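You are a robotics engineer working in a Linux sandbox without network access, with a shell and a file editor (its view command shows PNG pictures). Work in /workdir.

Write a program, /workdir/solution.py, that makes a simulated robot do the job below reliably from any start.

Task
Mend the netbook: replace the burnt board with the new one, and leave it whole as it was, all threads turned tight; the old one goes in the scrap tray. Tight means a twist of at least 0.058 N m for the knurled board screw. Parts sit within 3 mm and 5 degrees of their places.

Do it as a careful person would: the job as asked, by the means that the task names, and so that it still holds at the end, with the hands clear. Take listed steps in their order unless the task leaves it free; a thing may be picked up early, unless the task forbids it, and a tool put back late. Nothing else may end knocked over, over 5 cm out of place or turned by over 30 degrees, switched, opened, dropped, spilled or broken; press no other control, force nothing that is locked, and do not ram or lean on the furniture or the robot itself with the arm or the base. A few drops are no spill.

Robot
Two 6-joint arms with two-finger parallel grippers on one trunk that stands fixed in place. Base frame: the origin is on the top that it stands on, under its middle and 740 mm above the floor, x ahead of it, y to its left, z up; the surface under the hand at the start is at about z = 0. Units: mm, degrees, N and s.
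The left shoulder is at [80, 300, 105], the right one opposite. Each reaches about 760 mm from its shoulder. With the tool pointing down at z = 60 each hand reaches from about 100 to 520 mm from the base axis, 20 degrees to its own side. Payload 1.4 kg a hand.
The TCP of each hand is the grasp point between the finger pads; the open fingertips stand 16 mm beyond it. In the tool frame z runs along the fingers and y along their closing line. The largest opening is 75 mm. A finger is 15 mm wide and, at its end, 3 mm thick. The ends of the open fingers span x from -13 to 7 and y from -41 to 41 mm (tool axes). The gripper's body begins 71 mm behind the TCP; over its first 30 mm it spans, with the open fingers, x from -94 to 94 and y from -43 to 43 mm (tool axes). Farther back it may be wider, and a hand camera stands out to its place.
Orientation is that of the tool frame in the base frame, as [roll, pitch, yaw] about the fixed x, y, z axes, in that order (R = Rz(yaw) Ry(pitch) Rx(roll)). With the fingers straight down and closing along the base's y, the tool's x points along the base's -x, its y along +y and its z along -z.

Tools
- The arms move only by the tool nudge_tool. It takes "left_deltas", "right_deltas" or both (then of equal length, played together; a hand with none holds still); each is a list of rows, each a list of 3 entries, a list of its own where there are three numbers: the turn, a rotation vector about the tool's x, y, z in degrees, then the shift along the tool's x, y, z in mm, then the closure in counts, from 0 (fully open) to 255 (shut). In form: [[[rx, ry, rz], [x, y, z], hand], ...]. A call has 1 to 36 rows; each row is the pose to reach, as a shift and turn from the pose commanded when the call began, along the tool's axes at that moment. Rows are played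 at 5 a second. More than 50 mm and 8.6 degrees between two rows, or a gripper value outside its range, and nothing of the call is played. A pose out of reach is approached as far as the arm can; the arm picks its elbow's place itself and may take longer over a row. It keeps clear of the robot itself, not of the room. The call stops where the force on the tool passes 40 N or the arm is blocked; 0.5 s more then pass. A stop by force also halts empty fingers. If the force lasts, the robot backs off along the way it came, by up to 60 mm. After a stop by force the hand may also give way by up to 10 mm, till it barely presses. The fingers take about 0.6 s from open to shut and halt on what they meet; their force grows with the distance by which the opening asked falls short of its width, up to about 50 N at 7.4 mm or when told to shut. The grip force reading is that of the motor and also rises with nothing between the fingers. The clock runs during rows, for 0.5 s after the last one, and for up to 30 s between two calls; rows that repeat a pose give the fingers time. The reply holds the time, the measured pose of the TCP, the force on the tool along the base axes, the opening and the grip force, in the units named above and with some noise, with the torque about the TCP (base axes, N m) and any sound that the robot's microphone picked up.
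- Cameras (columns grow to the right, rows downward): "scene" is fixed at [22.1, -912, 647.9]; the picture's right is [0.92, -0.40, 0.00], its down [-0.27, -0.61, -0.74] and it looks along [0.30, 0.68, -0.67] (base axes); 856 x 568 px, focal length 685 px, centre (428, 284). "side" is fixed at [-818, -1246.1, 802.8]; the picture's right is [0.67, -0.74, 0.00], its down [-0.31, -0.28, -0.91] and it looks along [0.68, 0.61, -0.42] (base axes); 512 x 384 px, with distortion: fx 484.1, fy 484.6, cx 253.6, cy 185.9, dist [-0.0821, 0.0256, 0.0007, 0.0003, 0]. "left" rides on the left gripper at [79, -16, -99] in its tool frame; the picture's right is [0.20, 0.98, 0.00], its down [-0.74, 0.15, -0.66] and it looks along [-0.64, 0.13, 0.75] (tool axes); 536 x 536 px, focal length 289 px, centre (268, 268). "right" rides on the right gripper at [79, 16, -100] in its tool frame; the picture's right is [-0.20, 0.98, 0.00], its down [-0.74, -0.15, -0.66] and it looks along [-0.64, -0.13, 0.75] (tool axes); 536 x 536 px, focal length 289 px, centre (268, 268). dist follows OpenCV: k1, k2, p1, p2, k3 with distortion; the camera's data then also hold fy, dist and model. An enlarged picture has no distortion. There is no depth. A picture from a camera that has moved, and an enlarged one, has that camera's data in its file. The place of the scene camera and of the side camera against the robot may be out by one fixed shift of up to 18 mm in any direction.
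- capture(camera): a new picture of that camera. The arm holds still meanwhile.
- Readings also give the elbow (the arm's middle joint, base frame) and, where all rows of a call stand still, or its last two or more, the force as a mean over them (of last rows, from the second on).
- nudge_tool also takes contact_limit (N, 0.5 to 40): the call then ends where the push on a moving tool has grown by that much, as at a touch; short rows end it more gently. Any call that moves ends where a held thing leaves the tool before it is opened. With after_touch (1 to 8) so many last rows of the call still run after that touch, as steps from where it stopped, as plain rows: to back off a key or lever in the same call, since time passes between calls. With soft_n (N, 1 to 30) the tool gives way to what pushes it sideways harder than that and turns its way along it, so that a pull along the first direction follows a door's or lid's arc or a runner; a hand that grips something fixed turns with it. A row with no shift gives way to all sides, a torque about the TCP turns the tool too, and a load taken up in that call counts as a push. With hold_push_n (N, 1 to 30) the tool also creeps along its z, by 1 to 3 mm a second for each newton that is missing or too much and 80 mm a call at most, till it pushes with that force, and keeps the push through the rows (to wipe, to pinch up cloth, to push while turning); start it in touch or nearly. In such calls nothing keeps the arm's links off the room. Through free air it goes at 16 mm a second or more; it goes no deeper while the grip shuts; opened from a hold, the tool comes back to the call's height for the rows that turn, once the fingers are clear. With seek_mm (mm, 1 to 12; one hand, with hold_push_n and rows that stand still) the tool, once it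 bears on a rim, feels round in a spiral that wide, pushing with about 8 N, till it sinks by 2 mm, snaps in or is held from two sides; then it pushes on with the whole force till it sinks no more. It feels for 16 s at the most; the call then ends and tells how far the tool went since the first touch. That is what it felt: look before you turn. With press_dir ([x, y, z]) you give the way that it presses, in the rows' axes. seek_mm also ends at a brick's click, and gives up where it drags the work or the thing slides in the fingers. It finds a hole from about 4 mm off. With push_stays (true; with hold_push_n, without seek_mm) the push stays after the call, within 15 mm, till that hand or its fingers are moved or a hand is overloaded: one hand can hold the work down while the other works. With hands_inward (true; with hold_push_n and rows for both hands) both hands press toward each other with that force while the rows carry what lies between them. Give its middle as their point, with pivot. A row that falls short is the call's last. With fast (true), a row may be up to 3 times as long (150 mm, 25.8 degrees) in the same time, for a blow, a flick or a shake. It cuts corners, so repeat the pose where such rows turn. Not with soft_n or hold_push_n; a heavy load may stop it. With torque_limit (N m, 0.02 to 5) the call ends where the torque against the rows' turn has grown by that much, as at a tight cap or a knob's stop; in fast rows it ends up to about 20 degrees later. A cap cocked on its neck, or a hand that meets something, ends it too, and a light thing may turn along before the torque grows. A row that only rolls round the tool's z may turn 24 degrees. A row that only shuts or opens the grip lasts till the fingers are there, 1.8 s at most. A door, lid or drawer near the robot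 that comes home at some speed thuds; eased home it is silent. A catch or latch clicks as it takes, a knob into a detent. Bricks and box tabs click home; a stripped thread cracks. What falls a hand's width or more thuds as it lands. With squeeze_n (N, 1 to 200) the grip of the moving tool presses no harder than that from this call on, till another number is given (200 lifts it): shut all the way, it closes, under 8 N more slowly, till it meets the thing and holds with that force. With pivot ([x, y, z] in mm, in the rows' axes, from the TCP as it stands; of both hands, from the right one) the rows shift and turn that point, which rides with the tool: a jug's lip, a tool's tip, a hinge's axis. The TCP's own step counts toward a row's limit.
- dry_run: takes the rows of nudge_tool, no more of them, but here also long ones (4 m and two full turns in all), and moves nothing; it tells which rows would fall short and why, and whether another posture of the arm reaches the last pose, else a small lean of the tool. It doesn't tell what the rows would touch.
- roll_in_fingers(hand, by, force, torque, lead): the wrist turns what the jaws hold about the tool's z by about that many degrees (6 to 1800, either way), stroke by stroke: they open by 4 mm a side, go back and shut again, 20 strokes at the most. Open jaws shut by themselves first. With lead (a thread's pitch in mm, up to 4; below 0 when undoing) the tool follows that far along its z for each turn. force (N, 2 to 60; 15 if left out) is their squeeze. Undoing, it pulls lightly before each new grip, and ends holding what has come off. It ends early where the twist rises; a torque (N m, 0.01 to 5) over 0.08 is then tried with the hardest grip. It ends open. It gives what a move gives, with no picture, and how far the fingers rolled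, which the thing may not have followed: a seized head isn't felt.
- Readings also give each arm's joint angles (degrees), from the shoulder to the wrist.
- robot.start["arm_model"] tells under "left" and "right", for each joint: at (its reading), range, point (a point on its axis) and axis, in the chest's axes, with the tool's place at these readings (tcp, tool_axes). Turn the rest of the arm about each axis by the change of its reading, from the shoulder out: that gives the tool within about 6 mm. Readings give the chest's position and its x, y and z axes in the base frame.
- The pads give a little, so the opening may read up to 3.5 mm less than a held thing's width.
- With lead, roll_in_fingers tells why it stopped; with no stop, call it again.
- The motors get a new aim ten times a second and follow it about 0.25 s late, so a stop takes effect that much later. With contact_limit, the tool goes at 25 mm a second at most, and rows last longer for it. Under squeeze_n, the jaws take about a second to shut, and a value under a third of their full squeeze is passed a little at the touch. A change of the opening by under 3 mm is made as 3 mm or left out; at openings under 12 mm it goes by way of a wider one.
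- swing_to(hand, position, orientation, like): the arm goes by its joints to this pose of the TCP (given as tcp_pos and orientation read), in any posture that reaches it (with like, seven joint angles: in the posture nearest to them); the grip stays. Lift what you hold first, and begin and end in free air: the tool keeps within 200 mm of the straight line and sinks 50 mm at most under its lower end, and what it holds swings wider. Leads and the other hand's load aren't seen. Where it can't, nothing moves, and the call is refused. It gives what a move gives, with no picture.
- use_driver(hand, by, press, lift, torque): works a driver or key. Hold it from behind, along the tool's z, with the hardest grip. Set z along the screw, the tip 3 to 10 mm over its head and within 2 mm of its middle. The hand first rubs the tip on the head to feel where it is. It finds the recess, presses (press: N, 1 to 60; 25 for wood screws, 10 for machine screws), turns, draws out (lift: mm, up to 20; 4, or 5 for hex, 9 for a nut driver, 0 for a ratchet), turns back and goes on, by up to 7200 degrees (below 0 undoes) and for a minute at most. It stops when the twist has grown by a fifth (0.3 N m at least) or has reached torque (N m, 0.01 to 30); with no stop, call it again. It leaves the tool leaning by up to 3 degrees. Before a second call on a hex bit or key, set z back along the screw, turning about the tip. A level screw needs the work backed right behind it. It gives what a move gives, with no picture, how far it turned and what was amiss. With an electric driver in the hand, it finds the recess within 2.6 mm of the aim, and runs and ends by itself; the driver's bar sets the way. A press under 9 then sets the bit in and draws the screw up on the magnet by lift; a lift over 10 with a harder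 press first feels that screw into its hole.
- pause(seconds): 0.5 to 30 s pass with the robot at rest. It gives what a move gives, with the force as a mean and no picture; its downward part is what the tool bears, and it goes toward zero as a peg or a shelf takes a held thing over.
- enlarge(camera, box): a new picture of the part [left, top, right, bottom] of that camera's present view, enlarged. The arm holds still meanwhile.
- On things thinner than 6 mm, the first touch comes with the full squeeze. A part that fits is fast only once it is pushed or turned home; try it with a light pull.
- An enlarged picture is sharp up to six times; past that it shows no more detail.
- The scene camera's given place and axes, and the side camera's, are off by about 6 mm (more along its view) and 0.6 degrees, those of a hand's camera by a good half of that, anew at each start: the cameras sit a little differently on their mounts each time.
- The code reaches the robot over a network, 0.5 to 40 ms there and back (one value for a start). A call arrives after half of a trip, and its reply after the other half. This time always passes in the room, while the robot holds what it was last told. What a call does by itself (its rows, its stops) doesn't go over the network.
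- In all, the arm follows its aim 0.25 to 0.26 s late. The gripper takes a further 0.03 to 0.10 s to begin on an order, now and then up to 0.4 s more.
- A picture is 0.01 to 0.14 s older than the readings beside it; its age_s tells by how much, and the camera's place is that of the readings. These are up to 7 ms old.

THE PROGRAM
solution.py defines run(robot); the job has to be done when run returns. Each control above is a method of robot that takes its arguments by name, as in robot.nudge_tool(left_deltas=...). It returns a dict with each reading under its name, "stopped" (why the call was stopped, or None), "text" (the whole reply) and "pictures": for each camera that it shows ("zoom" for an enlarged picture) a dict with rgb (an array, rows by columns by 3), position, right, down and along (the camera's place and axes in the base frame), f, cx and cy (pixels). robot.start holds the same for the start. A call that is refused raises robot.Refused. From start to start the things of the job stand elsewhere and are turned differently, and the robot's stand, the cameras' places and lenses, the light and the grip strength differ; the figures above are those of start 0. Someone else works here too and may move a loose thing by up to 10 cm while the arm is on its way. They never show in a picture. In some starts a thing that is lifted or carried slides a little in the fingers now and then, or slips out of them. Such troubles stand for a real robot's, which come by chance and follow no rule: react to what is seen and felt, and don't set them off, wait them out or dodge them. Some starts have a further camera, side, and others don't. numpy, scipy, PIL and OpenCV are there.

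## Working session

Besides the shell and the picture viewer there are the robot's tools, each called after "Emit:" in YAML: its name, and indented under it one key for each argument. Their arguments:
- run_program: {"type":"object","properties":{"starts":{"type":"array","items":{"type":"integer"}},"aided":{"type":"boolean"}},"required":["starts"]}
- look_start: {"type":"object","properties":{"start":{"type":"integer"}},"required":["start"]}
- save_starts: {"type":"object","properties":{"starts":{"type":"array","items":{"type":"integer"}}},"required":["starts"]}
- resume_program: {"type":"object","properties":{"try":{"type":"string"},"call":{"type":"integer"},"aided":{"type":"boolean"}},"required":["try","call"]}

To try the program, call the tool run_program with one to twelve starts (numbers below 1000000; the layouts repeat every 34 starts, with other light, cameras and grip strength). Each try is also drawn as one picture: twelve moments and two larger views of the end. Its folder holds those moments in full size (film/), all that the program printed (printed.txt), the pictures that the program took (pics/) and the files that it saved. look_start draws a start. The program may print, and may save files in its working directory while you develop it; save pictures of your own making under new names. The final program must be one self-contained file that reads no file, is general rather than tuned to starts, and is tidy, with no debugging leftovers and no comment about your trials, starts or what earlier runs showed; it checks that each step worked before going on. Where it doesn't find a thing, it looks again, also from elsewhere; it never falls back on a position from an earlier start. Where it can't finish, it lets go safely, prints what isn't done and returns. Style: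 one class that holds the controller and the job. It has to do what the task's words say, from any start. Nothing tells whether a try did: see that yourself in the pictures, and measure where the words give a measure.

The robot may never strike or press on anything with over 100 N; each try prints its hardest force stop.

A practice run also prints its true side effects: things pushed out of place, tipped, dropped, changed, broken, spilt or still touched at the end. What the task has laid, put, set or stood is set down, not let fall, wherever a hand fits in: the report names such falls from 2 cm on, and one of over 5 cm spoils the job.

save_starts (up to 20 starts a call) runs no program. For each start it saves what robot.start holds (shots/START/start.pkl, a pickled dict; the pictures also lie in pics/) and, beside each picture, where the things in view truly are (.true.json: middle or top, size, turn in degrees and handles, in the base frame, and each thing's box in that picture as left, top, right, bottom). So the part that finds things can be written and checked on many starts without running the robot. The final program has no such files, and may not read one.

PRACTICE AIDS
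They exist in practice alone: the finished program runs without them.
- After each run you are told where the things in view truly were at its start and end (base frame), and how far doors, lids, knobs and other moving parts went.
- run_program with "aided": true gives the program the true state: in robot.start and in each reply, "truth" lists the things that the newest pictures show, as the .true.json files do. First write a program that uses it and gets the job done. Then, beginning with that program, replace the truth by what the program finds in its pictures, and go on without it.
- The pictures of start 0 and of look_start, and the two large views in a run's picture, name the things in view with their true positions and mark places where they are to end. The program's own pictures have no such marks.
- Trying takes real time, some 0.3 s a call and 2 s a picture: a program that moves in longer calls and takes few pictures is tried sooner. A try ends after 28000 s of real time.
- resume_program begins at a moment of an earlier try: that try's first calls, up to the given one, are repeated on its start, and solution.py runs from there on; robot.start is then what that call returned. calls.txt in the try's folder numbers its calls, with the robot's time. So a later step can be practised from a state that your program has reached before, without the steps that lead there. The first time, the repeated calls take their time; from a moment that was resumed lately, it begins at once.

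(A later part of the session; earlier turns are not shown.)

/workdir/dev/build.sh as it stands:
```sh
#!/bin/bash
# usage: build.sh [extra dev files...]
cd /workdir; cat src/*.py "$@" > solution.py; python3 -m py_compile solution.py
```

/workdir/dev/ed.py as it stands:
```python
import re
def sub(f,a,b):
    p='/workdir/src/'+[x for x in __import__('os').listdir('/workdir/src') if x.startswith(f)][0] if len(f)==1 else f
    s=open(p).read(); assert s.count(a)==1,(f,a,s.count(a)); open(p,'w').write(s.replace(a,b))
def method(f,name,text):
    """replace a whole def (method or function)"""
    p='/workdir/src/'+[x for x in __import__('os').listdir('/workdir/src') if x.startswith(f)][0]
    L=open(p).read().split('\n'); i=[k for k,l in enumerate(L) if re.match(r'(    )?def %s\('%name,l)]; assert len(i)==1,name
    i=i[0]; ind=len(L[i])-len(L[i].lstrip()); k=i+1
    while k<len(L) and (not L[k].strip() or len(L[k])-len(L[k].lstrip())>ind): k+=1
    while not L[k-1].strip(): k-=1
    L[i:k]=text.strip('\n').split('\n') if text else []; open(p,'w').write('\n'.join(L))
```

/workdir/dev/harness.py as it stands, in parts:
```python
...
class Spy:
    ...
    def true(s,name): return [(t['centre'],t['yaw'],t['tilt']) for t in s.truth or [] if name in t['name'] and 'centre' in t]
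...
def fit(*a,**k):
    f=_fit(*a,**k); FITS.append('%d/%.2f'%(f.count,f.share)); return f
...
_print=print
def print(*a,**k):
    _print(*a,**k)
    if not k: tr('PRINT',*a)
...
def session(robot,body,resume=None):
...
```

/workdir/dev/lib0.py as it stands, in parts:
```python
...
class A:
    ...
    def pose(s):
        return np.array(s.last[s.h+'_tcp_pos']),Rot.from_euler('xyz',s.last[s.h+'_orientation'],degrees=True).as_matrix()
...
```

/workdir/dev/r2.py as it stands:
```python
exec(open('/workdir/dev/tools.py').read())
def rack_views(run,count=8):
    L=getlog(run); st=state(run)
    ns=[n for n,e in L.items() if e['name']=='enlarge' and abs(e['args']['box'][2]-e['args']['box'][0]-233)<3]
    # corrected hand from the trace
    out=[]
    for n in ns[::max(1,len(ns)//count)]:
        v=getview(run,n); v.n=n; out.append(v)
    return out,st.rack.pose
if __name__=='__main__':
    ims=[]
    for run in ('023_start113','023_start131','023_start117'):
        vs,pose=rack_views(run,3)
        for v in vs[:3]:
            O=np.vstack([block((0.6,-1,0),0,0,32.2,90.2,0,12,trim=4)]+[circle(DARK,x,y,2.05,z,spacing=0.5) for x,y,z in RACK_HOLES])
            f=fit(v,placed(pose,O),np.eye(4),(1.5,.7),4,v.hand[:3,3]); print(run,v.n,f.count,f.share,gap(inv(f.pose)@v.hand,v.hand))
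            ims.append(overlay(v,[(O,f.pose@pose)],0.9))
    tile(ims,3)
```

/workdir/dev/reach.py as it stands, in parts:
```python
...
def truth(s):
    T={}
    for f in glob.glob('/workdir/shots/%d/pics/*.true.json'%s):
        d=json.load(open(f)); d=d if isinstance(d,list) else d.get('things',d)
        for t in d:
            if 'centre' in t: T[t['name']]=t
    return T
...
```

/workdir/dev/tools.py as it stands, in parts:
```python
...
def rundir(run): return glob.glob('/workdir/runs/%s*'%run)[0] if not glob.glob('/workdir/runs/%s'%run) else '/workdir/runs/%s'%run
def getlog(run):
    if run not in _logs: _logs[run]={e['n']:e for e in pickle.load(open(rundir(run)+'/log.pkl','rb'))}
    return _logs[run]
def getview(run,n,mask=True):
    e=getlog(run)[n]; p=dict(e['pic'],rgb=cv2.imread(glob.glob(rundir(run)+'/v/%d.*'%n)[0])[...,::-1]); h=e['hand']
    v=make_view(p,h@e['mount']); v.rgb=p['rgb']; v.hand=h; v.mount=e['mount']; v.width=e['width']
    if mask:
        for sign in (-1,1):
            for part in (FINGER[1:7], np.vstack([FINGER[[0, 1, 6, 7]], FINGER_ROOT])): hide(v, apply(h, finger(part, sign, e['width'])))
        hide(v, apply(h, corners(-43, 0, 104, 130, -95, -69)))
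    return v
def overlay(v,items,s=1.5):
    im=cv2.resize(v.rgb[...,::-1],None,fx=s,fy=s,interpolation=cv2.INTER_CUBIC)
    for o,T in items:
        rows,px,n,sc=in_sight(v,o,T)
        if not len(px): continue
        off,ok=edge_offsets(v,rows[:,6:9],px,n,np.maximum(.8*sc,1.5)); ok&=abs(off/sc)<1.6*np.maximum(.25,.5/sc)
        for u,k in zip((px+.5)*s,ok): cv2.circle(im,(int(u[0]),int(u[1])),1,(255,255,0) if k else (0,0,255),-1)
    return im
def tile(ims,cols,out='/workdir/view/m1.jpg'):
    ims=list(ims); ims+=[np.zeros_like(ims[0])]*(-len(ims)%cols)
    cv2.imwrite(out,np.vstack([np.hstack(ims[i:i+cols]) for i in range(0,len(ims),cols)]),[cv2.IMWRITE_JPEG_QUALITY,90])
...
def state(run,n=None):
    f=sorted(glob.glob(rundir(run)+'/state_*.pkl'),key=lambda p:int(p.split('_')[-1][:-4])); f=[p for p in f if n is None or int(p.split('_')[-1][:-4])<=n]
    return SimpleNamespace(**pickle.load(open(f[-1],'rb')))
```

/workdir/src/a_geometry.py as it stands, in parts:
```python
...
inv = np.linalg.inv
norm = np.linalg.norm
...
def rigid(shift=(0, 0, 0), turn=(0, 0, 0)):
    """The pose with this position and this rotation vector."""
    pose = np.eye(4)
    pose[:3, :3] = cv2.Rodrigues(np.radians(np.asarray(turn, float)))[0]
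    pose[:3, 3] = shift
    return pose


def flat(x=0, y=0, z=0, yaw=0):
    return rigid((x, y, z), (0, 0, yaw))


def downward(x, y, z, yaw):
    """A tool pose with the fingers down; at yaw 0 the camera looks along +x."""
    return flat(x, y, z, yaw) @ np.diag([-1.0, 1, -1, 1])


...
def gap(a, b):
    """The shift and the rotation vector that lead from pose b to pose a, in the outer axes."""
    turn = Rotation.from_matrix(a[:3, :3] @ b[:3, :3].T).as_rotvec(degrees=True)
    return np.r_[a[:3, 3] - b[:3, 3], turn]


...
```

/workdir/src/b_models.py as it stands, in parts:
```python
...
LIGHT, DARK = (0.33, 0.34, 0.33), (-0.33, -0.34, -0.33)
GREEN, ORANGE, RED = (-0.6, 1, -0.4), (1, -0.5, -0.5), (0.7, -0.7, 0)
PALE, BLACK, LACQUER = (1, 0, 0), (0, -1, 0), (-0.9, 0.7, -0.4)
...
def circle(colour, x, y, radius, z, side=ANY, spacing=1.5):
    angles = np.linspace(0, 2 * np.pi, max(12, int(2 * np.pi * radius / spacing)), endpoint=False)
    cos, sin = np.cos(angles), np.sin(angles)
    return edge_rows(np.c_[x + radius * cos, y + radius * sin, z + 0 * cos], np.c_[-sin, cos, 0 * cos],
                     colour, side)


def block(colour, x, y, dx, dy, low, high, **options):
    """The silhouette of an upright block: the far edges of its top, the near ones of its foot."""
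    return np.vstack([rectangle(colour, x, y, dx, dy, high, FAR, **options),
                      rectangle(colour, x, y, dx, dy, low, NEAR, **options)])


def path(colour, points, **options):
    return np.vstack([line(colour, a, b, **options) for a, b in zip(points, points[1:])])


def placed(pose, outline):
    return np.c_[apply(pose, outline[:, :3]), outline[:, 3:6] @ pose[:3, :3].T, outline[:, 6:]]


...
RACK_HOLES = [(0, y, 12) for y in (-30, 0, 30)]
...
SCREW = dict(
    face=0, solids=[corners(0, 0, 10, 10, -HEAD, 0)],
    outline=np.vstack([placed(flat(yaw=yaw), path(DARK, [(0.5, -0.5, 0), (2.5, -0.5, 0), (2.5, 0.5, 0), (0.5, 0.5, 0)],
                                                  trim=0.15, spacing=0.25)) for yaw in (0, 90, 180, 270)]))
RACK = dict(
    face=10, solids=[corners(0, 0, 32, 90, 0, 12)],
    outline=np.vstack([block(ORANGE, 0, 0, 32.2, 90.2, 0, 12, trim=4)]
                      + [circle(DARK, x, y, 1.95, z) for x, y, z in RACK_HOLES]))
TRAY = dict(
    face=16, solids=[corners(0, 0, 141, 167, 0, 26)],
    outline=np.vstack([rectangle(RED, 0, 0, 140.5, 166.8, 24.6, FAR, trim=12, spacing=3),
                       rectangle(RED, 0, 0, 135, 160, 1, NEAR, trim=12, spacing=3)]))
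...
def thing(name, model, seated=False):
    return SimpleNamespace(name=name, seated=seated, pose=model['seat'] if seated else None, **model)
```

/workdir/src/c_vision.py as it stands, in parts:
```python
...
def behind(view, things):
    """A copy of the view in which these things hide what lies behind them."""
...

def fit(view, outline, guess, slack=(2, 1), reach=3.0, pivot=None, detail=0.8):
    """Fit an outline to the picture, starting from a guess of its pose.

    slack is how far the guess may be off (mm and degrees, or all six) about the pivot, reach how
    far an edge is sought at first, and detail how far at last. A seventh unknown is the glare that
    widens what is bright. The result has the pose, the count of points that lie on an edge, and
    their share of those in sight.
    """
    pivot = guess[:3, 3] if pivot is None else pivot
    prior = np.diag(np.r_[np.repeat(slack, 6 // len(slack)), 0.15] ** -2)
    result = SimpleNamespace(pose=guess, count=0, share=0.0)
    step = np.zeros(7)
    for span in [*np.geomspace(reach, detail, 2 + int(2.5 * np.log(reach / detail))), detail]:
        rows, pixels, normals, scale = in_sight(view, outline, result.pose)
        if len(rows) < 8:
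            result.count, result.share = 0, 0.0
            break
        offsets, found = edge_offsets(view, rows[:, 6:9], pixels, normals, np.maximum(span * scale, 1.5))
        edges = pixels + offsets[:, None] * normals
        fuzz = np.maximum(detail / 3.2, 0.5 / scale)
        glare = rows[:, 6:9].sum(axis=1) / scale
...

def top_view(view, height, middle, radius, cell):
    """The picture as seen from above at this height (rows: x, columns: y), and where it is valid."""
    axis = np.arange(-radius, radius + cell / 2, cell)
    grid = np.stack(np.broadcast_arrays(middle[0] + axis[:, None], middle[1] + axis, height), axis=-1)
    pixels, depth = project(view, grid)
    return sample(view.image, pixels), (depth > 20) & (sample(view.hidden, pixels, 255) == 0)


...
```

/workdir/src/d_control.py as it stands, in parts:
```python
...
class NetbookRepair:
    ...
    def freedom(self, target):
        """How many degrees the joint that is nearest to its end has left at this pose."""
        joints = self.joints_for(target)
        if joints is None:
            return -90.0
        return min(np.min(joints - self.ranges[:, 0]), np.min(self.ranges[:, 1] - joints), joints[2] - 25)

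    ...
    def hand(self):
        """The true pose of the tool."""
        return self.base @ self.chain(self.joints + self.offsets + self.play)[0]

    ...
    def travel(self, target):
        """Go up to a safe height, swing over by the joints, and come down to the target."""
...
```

View /workdir/view/m1.jpg

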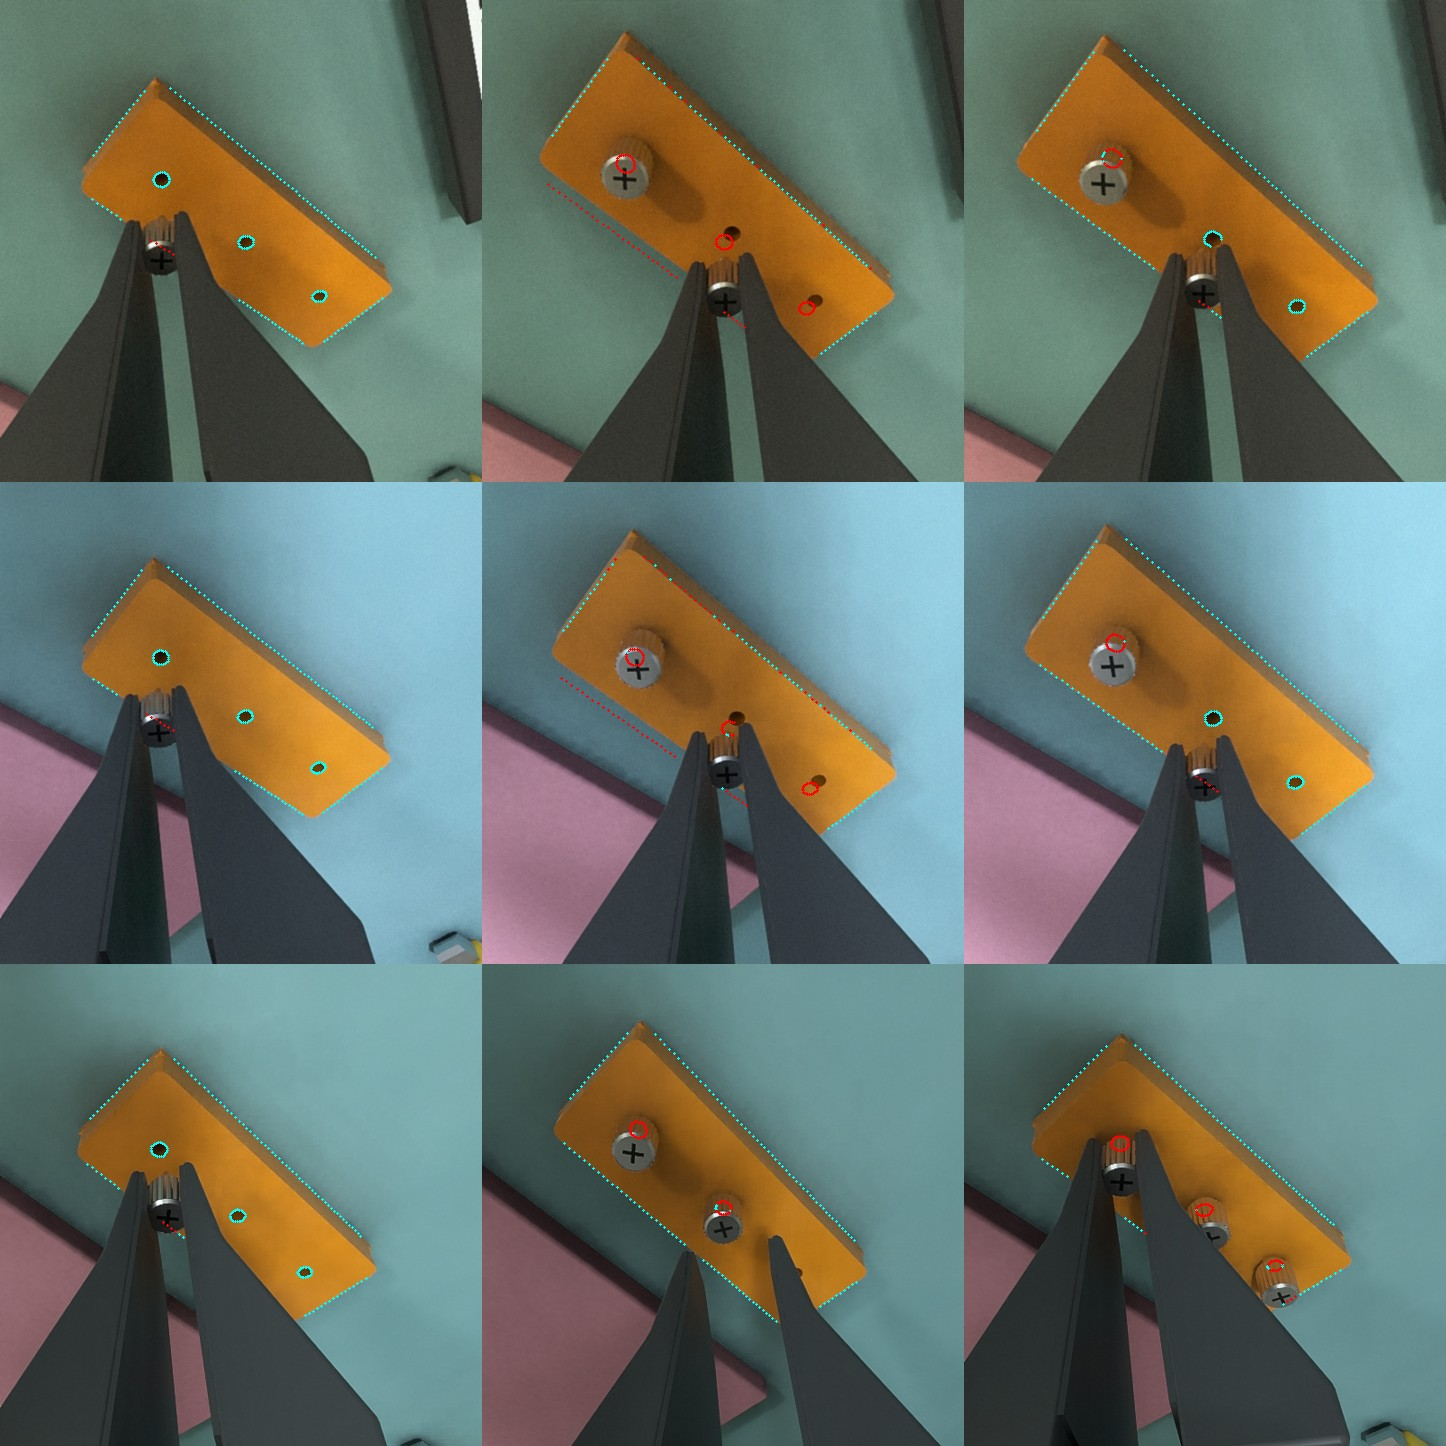

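```bash
cd /workdir; cat > /tmp/e.py <<'E'
exec(open('/workdir/dev/ed.py').read())
sub('b',"""    outline=np.vstack([block(ORANGE, 0, 0, 32.2, 90.2, 0, 12, trim=4)]
                      + [circle(DARK, x, y, 1.95, z) for x, y, z in RACK_HOLES]))""",
"""    outline=np.vstack([block(OCHRE, 0, 0, 32.2, 90.2, 0, 12, trim=4)]
                      + [circle(DARK, x, y, 2.05, z, spacing=0.5) for x, y, z in RACK_HOLES]))""")
sub('a',"GREEN, ORANGE, RED = (-0.6, 1, -0.4), (1, -0.5, -0.5), (0.7, -0.7, 0)","GREEN, ORANGE, OCHRE, RED = (-0.6, 1, -0.4), (1, -0.5, -0.5), (0.6, -1, 0), (0.7, -0.7, 0)")
sub('c',"def fit(view, outline, guess, slack=(2, 1), reach=3.0, pivot=None, detail=0.8):","def fit(view, outline, guess, slack, reach, pivot=None, detail=0.8, shift=(0, 0)):")
sub('c','''    """Fit an outline to the picture, starting from a guess of its pose.
''','''    """Fit an outline to the picture, starting from a guess of its pose, moved by the shift.
''')
sub('c',"""    result = SimpleNamespace(pose=guess, count=0, share=0.0)
    step = np.zeros(7)
""","""    result = SimpleNamespace(pose=flat(*shift) @ guess, count=0, share=0.0)
    step = np.r_[shift, np.zeros(5)]
""")
sub('c',"def top_view(",'''def best_fit(view, outline, guess, slack, reach, pivot=None, detail=0.8):
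    """Fit an outline from several starts round the guess, unless nearly all of it lies on edges at once."""
    best = fit(view, outline, guess, slack, reach, pivot, detail)
    for x, y, scale in ((1, 0, 1), (-1, 0, 1), (0, 1, 1), (0, -1, 1), (0, 0, 2.5)):
        if best.share < 0.85:
            found = fit(view, outline, guess, np.multiply(slack, scale), reach * scale, pivot, detail,
                        (x * reach, y * reach))
            if found.count > 1.1 * best.count:
                best = found
    return best


def top_view(''')
E
python3 /tmp/e.py; cat > /tmp/s.py <<'E'
import re,glob,numpy as np
np.set_printoptions(precision=2,suppress=True,linewidth=200)
D={}
for f in sorted(glob.glob('/workdir/runs/02[23]_*/trace.txt')):
    for l in open(f):
        m=re.match(r'(\d+) +(take_bearings|refit [a-z ]+?) ((?:\d+/\S+ )+)\[(.*?)\] at \[(.*)\]',l)
        if m:
            c,s=m[3].split()[-1].split('/'); p=np.array(m[5].split(),float); g=np.array(m[4].split(),float)
            k=m[2] if m[2]!='take_bearings' else ('tb rack' if p[1]>200 else 'tb net')
            D.setdefault(k,[]).append((int(c),float(s),np.linalg.norm(g[:3]),len(m[3].split())))
for k,v in D.items():
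    v=np.array(v); print(k,len(v),'count',np.percentile(v[:,0],[0,1,10,50,90]),'share',np.percentile(v[:,1],[0,1,10,50,90]),'jump',np.percentile(v[:,2],[50,90,99,100]),'2nd',(v[:,3]>1).sum())
E
python3 /tmp/s.py
```

```text
tb net 2786 count [135.  166.  297.5 449.  655. ] share [0.52 0.56 0.64 0.75 0.86] jump [0.61 1.28 2.31 6.84] 2nd 1
refit battery 388 count [141.   144.87 156.   172.   201.3 ] share [0.66 0.68 0.73 0.96 1.  ] jump [0.31 1.29 2.72 4.62] 2nd 0
refit cooler 342 count [222.   225.82 253.1  288.   307.  ] share [0.78 0.82 0.87 0.89 0.91] jump [0.17 1.02 1.82 7.56] 2nd 1
tb rack 1161 count [ 70.  75.  82. 116. 143.] share [0.52 0.61 0.64 0.99 1.  ] jump [ 0.72  1.98  4.54 13.89] 2nd 1
refit burnt board 162 count [210.   219.83 234.2  286.   342.7 ] share [0.61 0.62 0.66 0.75 0.82] jump [0.28 1.25 3.44 6.09] 2nd 1
refit scrap tray 47 count [ 92.    92.46  94.6  130.   134.8 ] share [0.66 0.68 0.72 1.   1.  ] jump [ 1.34  3.16  9.78 10.21] 2nd 2
refit new board 333 count [189.   206.96 244.   281.   347.8 ] share [0.57 0.62 0.69 0.76 0.86] jump [0.42 1.36 2.77 3.37] 2nd 0Traceback (most recent call last):
  File "/tmp/e.py", line 6, in <module>
    sub('a',"GREEN, ORANGE, RED = (-0.6, 1, -0.4), (1, -0.5, -0.5), (0.7, -0.7, 0)","GREEN, ORANGE, OCHRE, RED = (-0.6, 1, -0.4), (1, -0.5, -0.5), (0.6, -1, 0), (0.7, -0.7, 0)")
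    ~~~^^^^^^^^^^^^^^^^^^^^^^^^^^^^^^^^^^^^^^^^^^^^^^^^^^^^^^^^^^^^^^^^^^^^^^^^^^^^^^^^^^^^^^^^^^^^^^^^^^^^^^^^^^^^^^^^^^^^^^^^^^^^^^^^^^^^^^^^^^^^^^^^^^^^^^^^^^^^^^^^^^^^^^^^^^
  File "<string>", line 4, in sub
AssertionError: ('a', 'GREEN, ORANGE, RED = (-0.6, 1, -0.4), (1, -0.5, -0.5), (0.7, -0.7, 0)', 0)
```

```bash
cd /workdir; python3 - <<'E'
s=open('/tmp/e.py').read()
i=s.index("sub('a',"); s="exec(open('/workdir/dev/ed.py').read())\n"+s[i:].replace("sub('a',","sub('b',",1)
exec(s)
E
cat > /tmp/s.py <<'E'
__name__='x'
exec(open('/workdir/dev/r2.py').read())
import os
rng=np.random.default_rng(0)
for d in sorted(glob.glob('/workdir/runs/02[23]_*')):
    run=os.path.basename(d); L=getlog(run)
    try: vs,pose=rack_views(run,8)
    except Exception as e: print(run,e); continue
    res=[]; t=time.time()
    for v in vs:
        st=state(run,v.n); sc=[s for s in st.screws if s.pose is not None]
        held=thing('s',SCREW); held.pose=v.hand@rigid((1,0,4.2),(180,0,0))
        v=behind(v,sc+[held]*(v.width<12))
        O=placed(pose,RACK['outline']); f=best_fit(v,O,np.eye(4),(1.5,.7),4,v.hand[:3,3]); f=fit(v,O,f.pose,(1.5,.7),2,v.hand[:3,3])
        errs=[]
        for k in range(3):
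            g=rigid(rng.normal(0,2.5,3))@f.pose; f2=best_fit(v,O,g,(1.5,.7),4,v.hand[:3,3]); errs.append(norm(gap(inv(f2.pose)@v.hand,inv(f.pose)@v.hand)[:3]))
        res.append((f.share,max(errs)))
    res=np.array(res)
    if len(res): print(run,res[:,0],res[:,1],round(time.time()-t,1))
E
python3 /tmp/s.py
```

```text
022_start104 [1.   0.99 0.98 0.99 1.   1.   1.   0.96 1.  ] [0.22 0.12 0.11 2.05 0.33 0.34 0.32 0.23 0.07] 0.5
022_start105 [0.96 1.   0.99 1.   1.   1.   0.99 1.  ] [0.26 0.07 0.09 0.22 2.64 0.13 0.11 0.29] 0.4
022_start109 [1.   1.   1.   1.   1.   1.   0.88 0.99 1.  ] [0.24 0.36 0.2  0.13 0.1  0.12 0.29 0.77 0.08] 0.5
022_start110 [0.99 1.   1.   0.99 0.99 1.   0.99 1.   1.  ] [0.13 0.11 1.69 0.07 0.54 0.43 0.15 0.11 0.06] 0.5
022_start112 [1.   0.88 0.99 1.   1.   1.   1.   1.   0.99] [0.11 0.09 0.15 0.42 0.2  3.31 0.08 0.2  0.05] 0.4
022_start125 [1.   0.89 0.99 0.91 1.   0.97 1.   1.   0.99] [0.11 0.47 1.14 0.25 0.32 0.35 0.15 0.14 0.11] 0.5
023_start107 [0.99 1.   1.   1.   0.99 1.   1.   1.   1.   1.   1.  ] [0.23 0.27 0.21 0.08 0.64 0.1  0.47 0.07 0.09 0.14 0.15] 0.6
023_start108 [0.99 1.   0.88 1.   1.   1.   0.99 0.91 1.   1.  ] [0.09 0.15 0.27 0.17 0.17 0.38 0.33 0.23 0.08 0.13] 0.5
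023_start113 [1.   1.   1.   0.99 0.99 0.99 1.   1.   1.  ] [0.14 0.11 0.09 0.13 0.21 0.12 0.21 0.14 0.11] 0.5
023_start117 [1.   0.9  0.99 0.88 1.   1.   0.99 1.   1.   1.  ] [0.28 0.21 0.31 0.37 0.27 0.33 0.09 0.16 0.1  0.03] 0.5
023_start119 [1.   1.   1.   0.99 1.   1.   0.97 1.  ] [0.1  0.23 0.21 0.12 0.35 0.26 0.37 0.05] 0.4
023_start123 [0.98 1.   0.99 1.   0.98 1.   1.   1.   1.  ] [0.2  0.17 0.12 0.25 0.65 0.4  0.1  0.32 0.06] 0.6
023_start124 [0.96 0.98 1.   0.87 1.   1.   0.99 1.   1.   0.99] [0.23 0.29 0.09 0.35 0.17 1.87 2.42 0.15 0.24 0.18] 0.5
023_start126 [1.   1.   0.97 0.96 0.99 1.   0.93 1.   0.99 1.  ] [0.09 0.16 1.56 1.73 2.07 0.19 0.68 0.24 0.12 0.03] 0.5
023_start128 [1.   0.99 0.96 1.   1.   1.   0.97 1.   0.99] [0.14 0.08 0.11 0.35 0.22 0.34 0.07 0.24 0.1 ] 0.5
023_start131 [1.   1.   0.98 0.99 0.99 0.93 0.94 0.99 0.99] [0.08 0.17 0.23 0.18 0.21 0.56 1.58 0.14 0.23] 0.5
023_start133 [1.   1.   0.96 0.99 1.   0.99 1.   1.   0.99] [0.28 0.2  1.11 0.29 0.14 0.14 0.33 0.25 0.1 ] 0.5
023_start135 [1.   1.   0.91 0.99 1.   1.   1.   0.87 1.   1.   1.  ] [0.19 0.12 0.37 0.16 0.16 0.28 0.09 0.41 0.32 0.18 0.12] 0.6
```

```bash
cd /workdir; python3 - <<'E'
exec(open('/workdir/dev/ed.py').read())
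sub('c',"best.share < 0.85","best.share < 0.95"); sub('c',"1.1 * best.count","1.06 * best.count")
E
python3 /tmp/s.py | awk '{print}' | cut -c1-170 | tail -18
cat > dev/r3.py <<'E'
exec(open('/workdir/dev/tools.py').read())
import os
def tray_views(run):
    out=[]
    for l in open(rundir(run)+'/trace.txt'):
        m=re.match(r'(\d+) +spot scrap tray True .* \[(.*)\]',l) or re.match(r'(\d+) +refit scrap tray .* at \[(.*)\]',l)
        if m: p=np.array(m[2].split(),float); out.append((int(m[1]),flat(*p[:3],p[4]),'spot' in l))
    return out
if __name__=='__main__':
    ims=[]
    for run in ('023_start124','023_start133','023_start117','023_start119','022_start105','022_start109','023_start126','023_start128','023_start107'):
        T=tray_views(run); n,p,s=[t for t in T if t[2]][-1]
        v=getview(run,n); ims.append(overlay(v,[(TRAY['outline'],p)],0.95))
    tile(ims,3)
E
python3 dev/r3.py; grep -h -i "tray" shots/0/*.true.json | head -3; python3 -c "
import json,glob
for f in glob.glob('/workdir/shots/0/pics/*scene*.true.json')+glob.glob('/workdir/shots/0/*scene*.true.json'):
    print([t for t in (json.load(open(f)) if isinstance(json.load(open(f)),list) else json.load(open(f)).get('things')) if 'tray' in t['name'] or 'leaf' in t['name'] or 'rack' in t['name']])
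"
```

```text
022_start104 [1.   0.99 0.98 0.99 1.   1.   1.   0.96 1.  ] [0.22 0.12 0.11 2.05 0.33 0.34 0.32 0.23 0.07] 0.5
022_start105 [0.96 1.   0.99 1.   1.   1.   0.99 1.  ] [0.26 0.07 0.09 0.22 2.64 0.13 0.11 0.29] 0.4
022_start109 [1.   1.   1.   1.   1.   1.   0.88 0.99 1.  ] [0.24 0.36 0.2  0.13 0.1  0.12 0.29 0.77 0.08] 0.8
022_start110 [0.99 1.   1.   0.99 0.99 1.   0.99 1.   1.  ] [0.13 0.11 0.1  0.07 0.54 0.43 0.15 0.11 0.06] 0.6
022_start112 [1.   0.88 0.99 1.   1.   1.   1.   1.   0.99] [0.11 0.09 0.15 0.42 0.2  0.26 0.08 0.2  0.05] 0.7
022_start125 [1.   0.89 0.99 0.91 1.   0.97 1.   1.   0.99] [0.11 0.47 1.14 0.25 0.32 0.35 0.15 0.14 0.11] 0.9
023_start107 [0.99 1.   1.   1.   0.99 1.   1.   1.   1.   1.   1.  ] [0.23 0.27 0.21 0.08 0.64 0.1  0.47 0.07 0.09 0.14 0.15] 0.6
023_start108 [0.99 1.   0.88 1.   1.   1.   0.99 0.91 1.   1.  ] [0.09 0.15 0.27 0.17 0.17 0.38 0.33 0.23 0.08 0.13] 0.9
023_start113 [1.   1.   1.   0.99 0.99 0.99 1.   1.   1.  ] [0.14 0.11 0.09 0.13 0.21 0.12 0.21 0.14 0.11] 0.5
023_start117 [1.   0.9  0.99 0.88 1.   1.   0.99 1.   1.   1.  ] [0.28 0.21 0.31 0.37 0.27 0.25 0.09 0.16 0.1  0.03] 1.0
023_start119 [1.   1.   1.   0.99 1.   1.   0.97 1.  ] [0.1  0.23 0.21 0.12 0.35 0.26 0.37 0.05] 0.4
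023_start123 [0.98 1.   0.99 1.   0.98 1.   1.   1.   1.  ] [0.2  0.17 0.12 0.25 0.65 0.4  0.1  0.32 0.06] 0.7
023_start124 [0.96 0.98 1.   0.87 1.   1.   0.99 1.   1.   0.99] [0.23 0.29 0.09 0.35 0.17 1.87 2.42 0.15 0.24 0.18] 0.8
023_start126 [1.   1.   0.97 0.96 0.99 1.   1.   1.   0.99 1.  ] [0.09 0.16 1.56 1.73 2.07 0.19 0.25 0.24 0.12 0.03] 0.6
023_start128 [1.   0.99 0.96 1.   1.   1.   0.97 1.   0.99] [0.14 0.08 0.11 0.35 0.22 0.34 0.07 0.24 0.1 ] 0.5
023_start131 [1.   1.   0.98 0.99 0.99 0.93 0.94 0.99 0.99] [0.08 0.17 0.23 0.18 0.21 0.56 1.58 0.14 0.23] 0.7
023_start133 [1.   1.   0.96 0.99 1.   0.99 1.   1.   0.99] [0.28 0.2  1.11 0.29 0.14 0.14 0.33 0.25 0.1 ] 0.6
023_start135 [1.   1.   0.91 0.99 1.   1.   1.   0.87 1.   1.   1.  ] [0.19 0.12 0.37 0.16 0.16 0.28 0.09 0.41 0.32 0.18 0.12] 1.0
[{'name': 'netbook leaflet', 'centre': [595.0, -293.0, 133.0], 'size': [420.0, 193.0, 265.0], 'yaw': -94.0, 'tilt': 0, 'foot_top_z': [0.0, 265.0], 'box': [493, 16, 795, 358]}, {'name': 'scrap tray', 'centre': [354.0, -526.0, 13.0], 'size': [165.0, 140.0, 26.0], 'yaw': -112.0, 'tilt': 0, 'foot_top_z': [0.0, 26.0], 'box': [481, 343, 626, 473]}]grep: shots/0/*.true.json: No such file or directory
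```

View /workdir/view/m1.jpg

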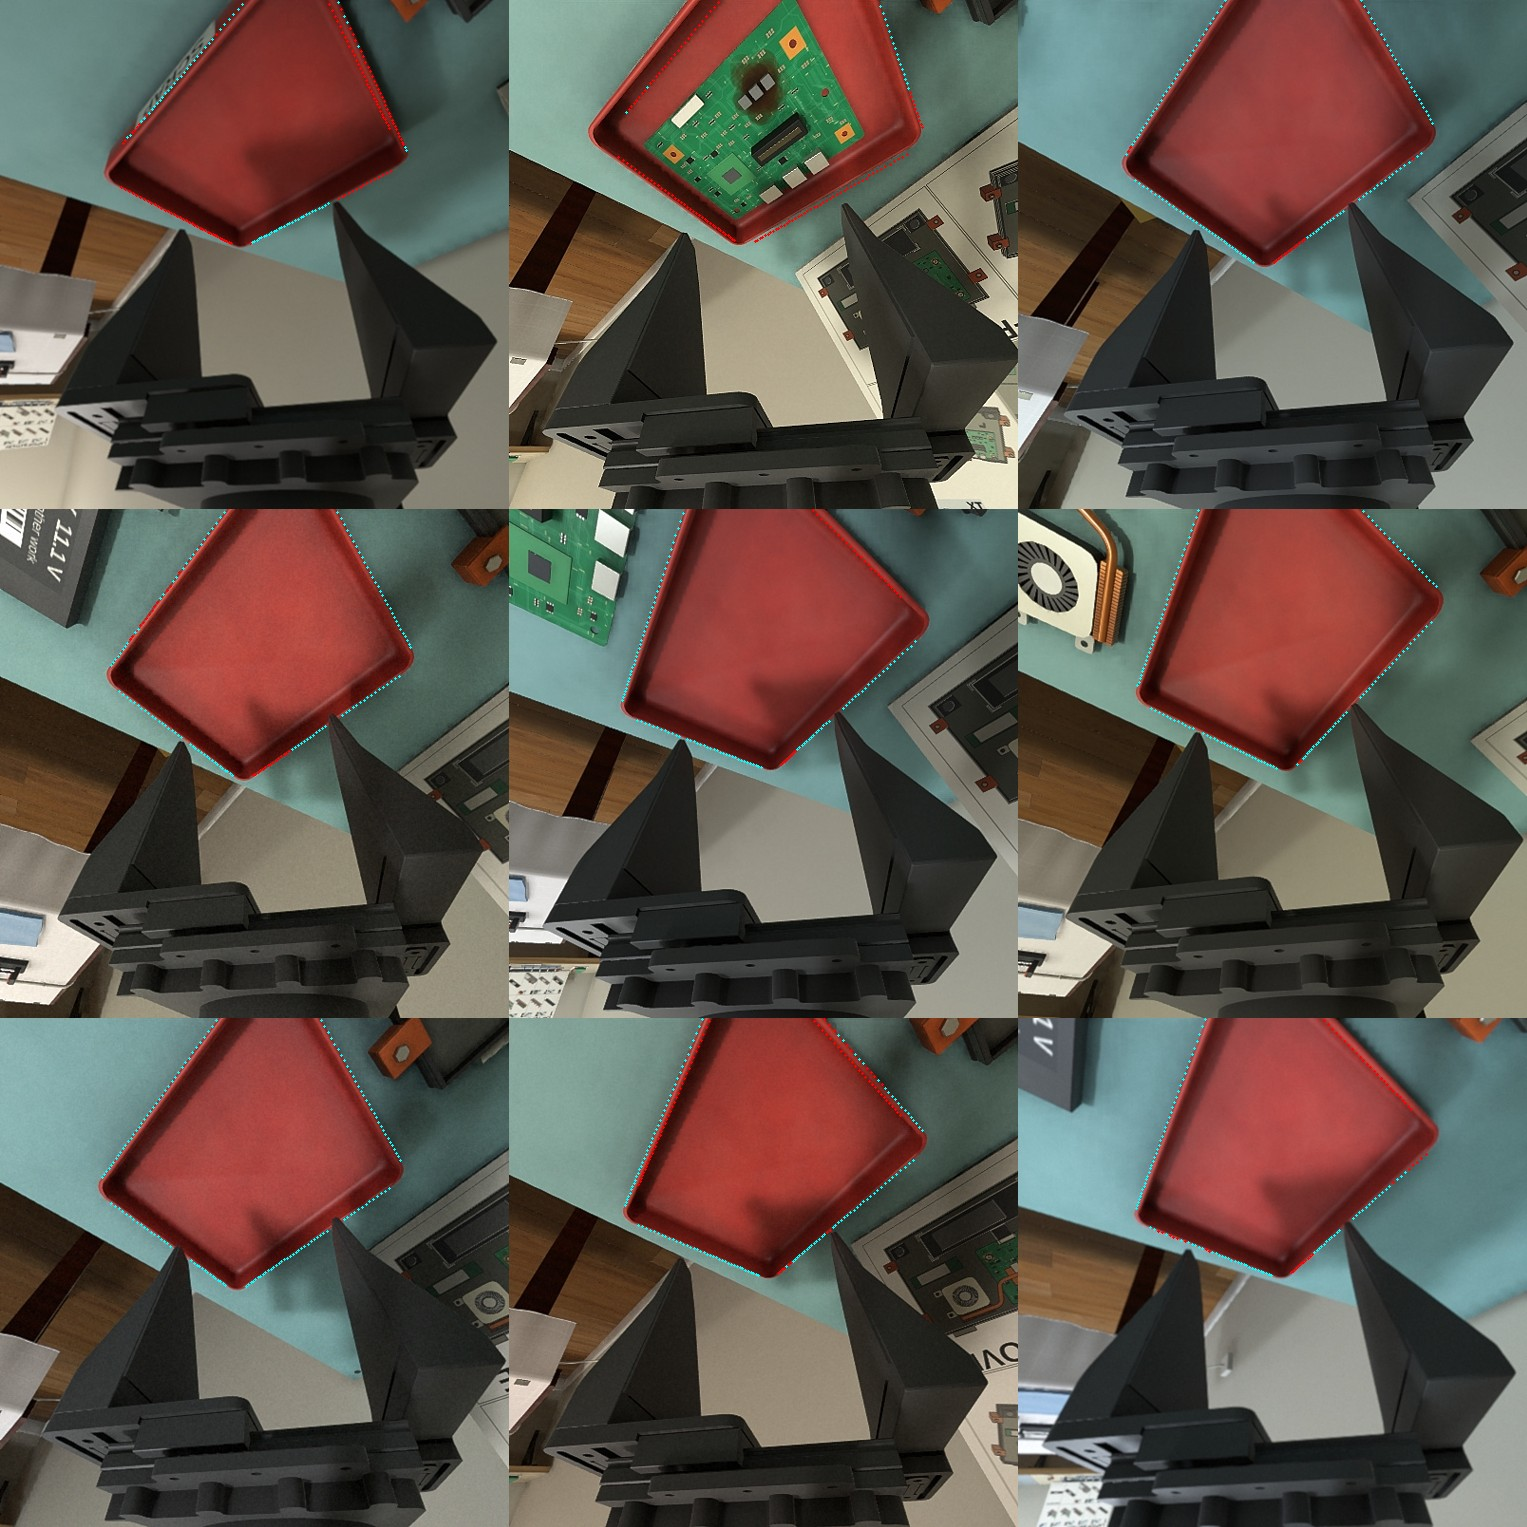

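```bash
cd /workdir; cat dev/reach.py | head -40; ls shots/0 shots/0/pics; python3 -c "
import json,glob
f=glob.glob('/workdir/shots/0/pics/*scene*.true.json')[0]
for t in json.load(open(f)): print(t)
"
```

```text
exec(open('/workdir/dev/tools.py').read()); exec(open('/workdir/src/d_control.py').read())
def truth(s):
    T={}
    for f in glob.glob('/workdir/shots/%d/pics/*.true.json'%s):
        d=json.load(open(f)); d=d if isinstance(d,list) else d.get('things',d)
        for t in d:
            if 'centre' in t: T[t['name']]=t
    return T
if __name__=='__main__':
  for s in range(34):
    st=pickle.load(open('/workdir/shots/%d/start.pkl'%s,'rb')); j=NetbookRepair(SimpleNamespace(start=st)); T=truth(s)
    b=T['burnt board']['centre']; out='%2d nb %s'%(s,b[:2])
    if 'new board' in T:
        n=T['new board']; P=flat(*n['centre'][:2],n['centre'][2]-6,n['yaw']+90); best=[]
        for yaw in (90,-90,0,180):
            for lean in range(0,51,5):
                G=P@downward(8,5 if yaw%180 else 14,3,yaw)@rigid(turn=(0,-lean,0))@rigid((0,0,-14))
                if min(j.freedom(G),j.freedom(raised(G,35)))>3: best.append((yaw,lean)); break
        out+=' new %s %d %s'%(n['centre'][:2],wrap(n['yaw']+90),best)
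    if 'scrap tray' in T:
        n=T['scrap tray']; P=flat(*n['centre'][:2],4,(n['yaw']+180)%180-90)
        out+=' tray %s %d %s'%(n['centre'][:2],yaw_of(P),[int(j.freedom(P@downward(8,5,50,y))) for y in (-90,90)])
    print(out.replace('.0',''))
shots/0:
pics
start.pkl

shots/0/pics:
000_left.json
000_left.png
000_left.true.json
000_right.json
000_right.png
000_right.true.json
000_scene.json
000_scene.png
000_scene.true.json
000_side.json
000_side.png
000_side.true.json
time_s
things
```

```bash
cd /workdir; cat > /tmp/s2.py <<'E'
__name__='x'
exec(open('/workdir/dev/reach.py').read())
T=truth(0)
for k,v in T.items(): print(k,v['centre'],v['size'],v.get('yaw'))
for s in range(34):
    T=truth(s); b=T['burnt board']; o=np.array(b['centre'][:2])-(35,48.5)
    f=lambda k:(str((np.array(T[k]['centre'][:2])-o).round().astype(int))+' %d'%T[k]['yaw']) if k in T else '-'
    print(s,'sh',(np.array([80,-300])-o).round(),'tray',f('scrap tray'),'leaf',f('netbook leaflet'),'new',f('new board'),[ (k,f(k)) for k in T if 'driver' in k])
E
python3 /tmp/s2.py
```

```text
new board [408.0, 28.0, 16.0] [126.0, 96.0, 13.0] -103.0
knurled board screw [336.0, -272.0, 19.0] [10.0, 10.0, 18.0] -90.0
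netbook cooler [382.0, -303.0, 20.0] [130.0, 64.0, 16.0] -90.0
netbook battery [289.0, -257.0, 18.0] [160.0, 73.0, 16.0] -90.0
burnt board [366.0, -219.0, 21.0] [126.0, 96.0, 13.0] -90.0
red power plug [292.0, 223.0, 6.0] [12.0, 12.0, 46.0] 180.0
netbook leaflet [595.0, -293.0, 133.0] [420.0, 193.0, 265.0] -94.0
yellow network plug [327.0, 167.0, 7.0] [15.0, 13.0, 48.0] 180.0
wiring chart [603.0, 375.0, 133.0] [420.0, 193.0, 265.0] -90.0
black power plug [222.0, 218.0, 6.0] [12.0, 12.0, 46.0] 180.0
green data plug [257.0, 163.0, 5.0] [17.0, 10.0, 46.0] 180.0
scrap tray [354.0, -526.0, 13.0] [165.0, 140.0, 26.0] -112.0
blue data plug [187.0, 173.0, 5.0] [17.0, 10.0, 46.0] 180.0
0 sh [-251.  -32.] tray [  23 -258] -112 leaf [264 -26] -94 new [ 77 296] -103 []
1 sh [-201.  -32.] tray [ -43 -252] -76 leaf [251  28] -89 new [  7 322] 157 []
2 sh [-201.   18.] tray [  70 -244] -88 leaf [259 -64] -91 new [165 312] 157 []
3 sh [-251.   68.] tray [  43 -252] -90 leaf [262 -26] -92 new [-34 230] -20 []
4 sh [-251.  -32.] tray [ -10 -246] -95 leaf [267  -2] -88 new [102 302] -104 []
5 sh [-251.   68.] tray - leaf [272  48] -90 new [ 22 238] -141 []
6 sh [-251.  -32.] tray [ 102 -270] -96 leaf [255  92] -90 new [ 35 328] -134 []
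7 sh [-251.  -32.] tray [ -36 -256] -89 leaf [259 -14] -90 new [159 288] 75 []
8 sh [-151.   68.] tray [   6 -260] -96 leaf [263 -62] -88 new [-27 258] 131 []
9 sh [-251.   18.] tray - leaf [251 -70] -89 new [140 280] 12 []
10 sh [-251.  -32.] tray [  69 -258] -83 leaf [271 -34] -91 new [132 306] 172 []
11 sh [-251.  -32.] tray [  39 -262] -100 leaf [265 -74] -89 new [139 298] 133 []
12 sh [-251.   18.] tray - leaf [263  -8] -91 new [124 316] -45 []
13 sh [-251.  -32.] tray [  21 -252] -87 leaf [257  -8] -88 new [ 14 318] -16 []
14 sh [-251.  -32.] tray [  52 -266] -76 leaf [270 -22] -90 new [ 79 276] 3 []
15 sh [-201.  -32.] tray [  57 -266] -96 leaf [268 -24] -89 new [212 288] 121 []
16 sh [-251.  -32.] tray [  65 -246] -87 leaf [266  18] -87 new [ -9 310] 66 []
17 sh [-251.  -32.] tray [ -21 -260] -104 leaf [252 -76] -89 new [171 280] 103 []
18 sh [-251.  -32.] tray [  44 -248] -95 leaf [256 -38] -89 new [-21 306] 35 []
19 sh [-201.  -32.] tray [ -61 -252] -85 leaf [261 -18] -90 new [ 23 278] 20 []
20 sh [-251.  -32.] tray [  35 -278] -87 leaf [263  38] -92 new [ 17 294] 149 []
21 sh [-251.   18.] tray [   6 -266] -89 leaf [252 -62] -90 new [175 302] -24 []
22 sh [-251.   68.] tray [  54 -252] -103 leaf [263  74] -93 new [ 39 240] 61 []
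23 sh [-201.   18.] tray [  52 -256] -84 leaf [267   2] -88 new [-152  206] -114 []
24 sh [-251.  -32.] tray [  41 -246] -95 leaf [262 -26] -88 new [123 292] 161 []
25 sh [-251.  -32.] tray [  43 -246] -97 leaf [272  -8] -89 new [ 87 272] -10 []
26 sh [-251.  -32.] tray [  42 -258] -84 leaf [262 -54] -91 new [216 306] 101 []
27 sh [-251.   18.] tray [  77 -240] -86 leaf [275 -46] -89 new [157 290] 15 []
28 sh [-251.  -32.] tray [  53 -262] -87 leaf [257  34] -91 new [ 24 302] 84 []
29 sh [-251.  -32.] tray [ 180 -216] -96 leaf [233 112] -92 new [ 10 288] 44 []
30 sh [-251.  -32.] tray [  43 -274] -95 leaf [247  56] -91 new [  4 298] -144 []
31 sh [-251.  -32.] tray [  37 -250] -100 leaf [258   0] -91 new [212 304] 146 []
32 sh [-251.   18.] tray [  69 -256] -91 leaf [259   8] -90 new [106 328] 110 []
33 sh [-251.  -32.] tray [  22 -278] -86 leaf [250  -4] -90 new [135 304] 84 []
```

```bash
cd /workdir; cat > dev/x8.py <<'E'
def body(j):
    out=[]; shown=0
    for bearing in (-110,-70,0,45,70,85):
        j.travel(flat(*j.shoulder,0,min(bearing,60))@downward(300 if bearing else 250,0,110,0))
        for rel in (-115,-80,-40,0,40,80,115):
            for lean in (-20,0,20,35):
                for z in (18,64):
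                    radii=list(range(340,60,-10))
                    poses=[flat(*j.shoulder,0,bearing)@downward(r,0,z,rel)@rigid(turn=(0,-lean,0)) for r in radii]
                    steps=[gap(inv(j.command)@p,np.eye(4)).round(3).tolist() for p in poses]
                    try: r=j.robot._r.dry_run(right_deltas=[[s[3:],s[:3],0] for s in steps]); t=r['text']
                    except j.robot.Refused as e: t='REFUSED %s'%e
                    out.append((bearing,rel,lean,z,t,[j.freedom(p) for p in poses]))
                    if shown<3: _print(t[:900]); shown+=1
    pickle.dump(out,open('dry.pkl','wb'))
def run(robot): session(robot,body)
E
dev/build.sh dev/harness.py dev/x8.py
```

```text
(no output)
```

Emit:
run_program:
  starts: [0]

```text
start 0: the program ran to its end; ended at 30 s after 342 calls; force stops 0; side effects: none; picture: runs/024_start0/film.png
truly, at the start (base frame, mm): new board middle [408.0, 28.0, 16.0], turned -103.0 degrees; knurled board screw middle [403.0, -167.0, 19.0], turned -90.0 degrees; knurled board screw middle [336.0, -167.0, 19.0], turned -90.0 degrees; knurled board screw middle [336.0, -272.0, 19.0], turned -90.0 degrees; netbook cooler middle [382.0, -303.0, 20.0], turned -90.0 degrees; netbook battery middle [289.0, -257.0, 18.0], turned -90.0 degrees; burnt board middle [366.0, -219.0, 21.0], turned -90.0 degrees; scrap top [354.0, -526.0, 4.0], turned -112.0 degrees; red power plug middle [292.0, 223.0, 6.0], turned 180.0 degrees; netbook leaflet middle [595.0, -293.0, 133.0], turned -94.0 degrees; yellow network plug middle [327.0, 167.0, 7.0], turned 180.0 degrees; wiring chart middle [603.0, 375.0, 133.0], turned -90.0 degrees; black power plug middle [222.0, 218.0, 6.0], turned 180.0 degrees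; green data plug middle [257.0, 163.0, 5.0], turned 180.0 degrees; scrap tray middle [354.0, -526.0, 13.0], turned -112.0 degrees; blue data plug middle [187.0, 173.0, 5.0], turned 180.0 degrees
truly, at the end (base frame, mm): new board middle [408.0, 28.0, 16.0], turned -103.0 degrees; knurled board screw middle [403.0, -167.0, 19.0], turned -90.0 degrees; knurled board screw middle [336.0, -167.0, 19.0], turned -90.0 degrees; knurled board screw middle [336.0, -272.0, 19.0], turned -90.0 degrees; netbook cooler middle [382.0, -303.0, 20.0], turned -90.0 degrees; netbook battery middle [289.0, -257.0, 18.0], turned -90.0 degrees; burnt board middle [366.0, -219.0, 21.0], turned -90.0 degrees; scrap top [354.0, -526.0, 4.0], turned -112.0 degrees; red power plug middle [292.0, 223.0, 6.0], turned 180.0 degrees; yellow network plug middle [327.0, 167.0, 7.0], turned 180.0 degrees; foam pad middle [395.0, -2.0, 5.0], turned -79.0 degrees; wiring chart middle [603.0, 375.0, 133.0], turned -90.0 degrees; black power plug middle [222.0, 218.0, 6.0], turned 180.0 degrees; green data plug middle [257.0, 163.0, 5.0], turned 180.0 degrees; blue data plug middle [187.0, 173.0, 5.0], turned 180.0 degrees; netbook leaflet middle [595.0, -293.0, 133.0], turned -94.0 degrees
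right hand would fall short: row 19, 20, 21, 22, 23, 24, 25, 26, 27, 28 (row 19: the arm would meet the robot's body; short by 5.0 mm and 0.0 degrees; no clear posture reaches the last pose from here)
right hand would fall short: row 20, 21, 22, 23, 24, 25, 26, 27, 28 (row 20: joint 1 at its end (1 is at the shoulder); short by 4.0 mm and 0.0 degrees; no clear posture reaches the last pose from here)
right hand would fall short: row 20, 21, 22, 23, 24, 25, 26, 27, 28 (row 20: the arm would meet the robot's body; short by 12.0 mm and 0.0 degrees; no clear posture reaches the last pose from here)
real time 110 cpu 12
```

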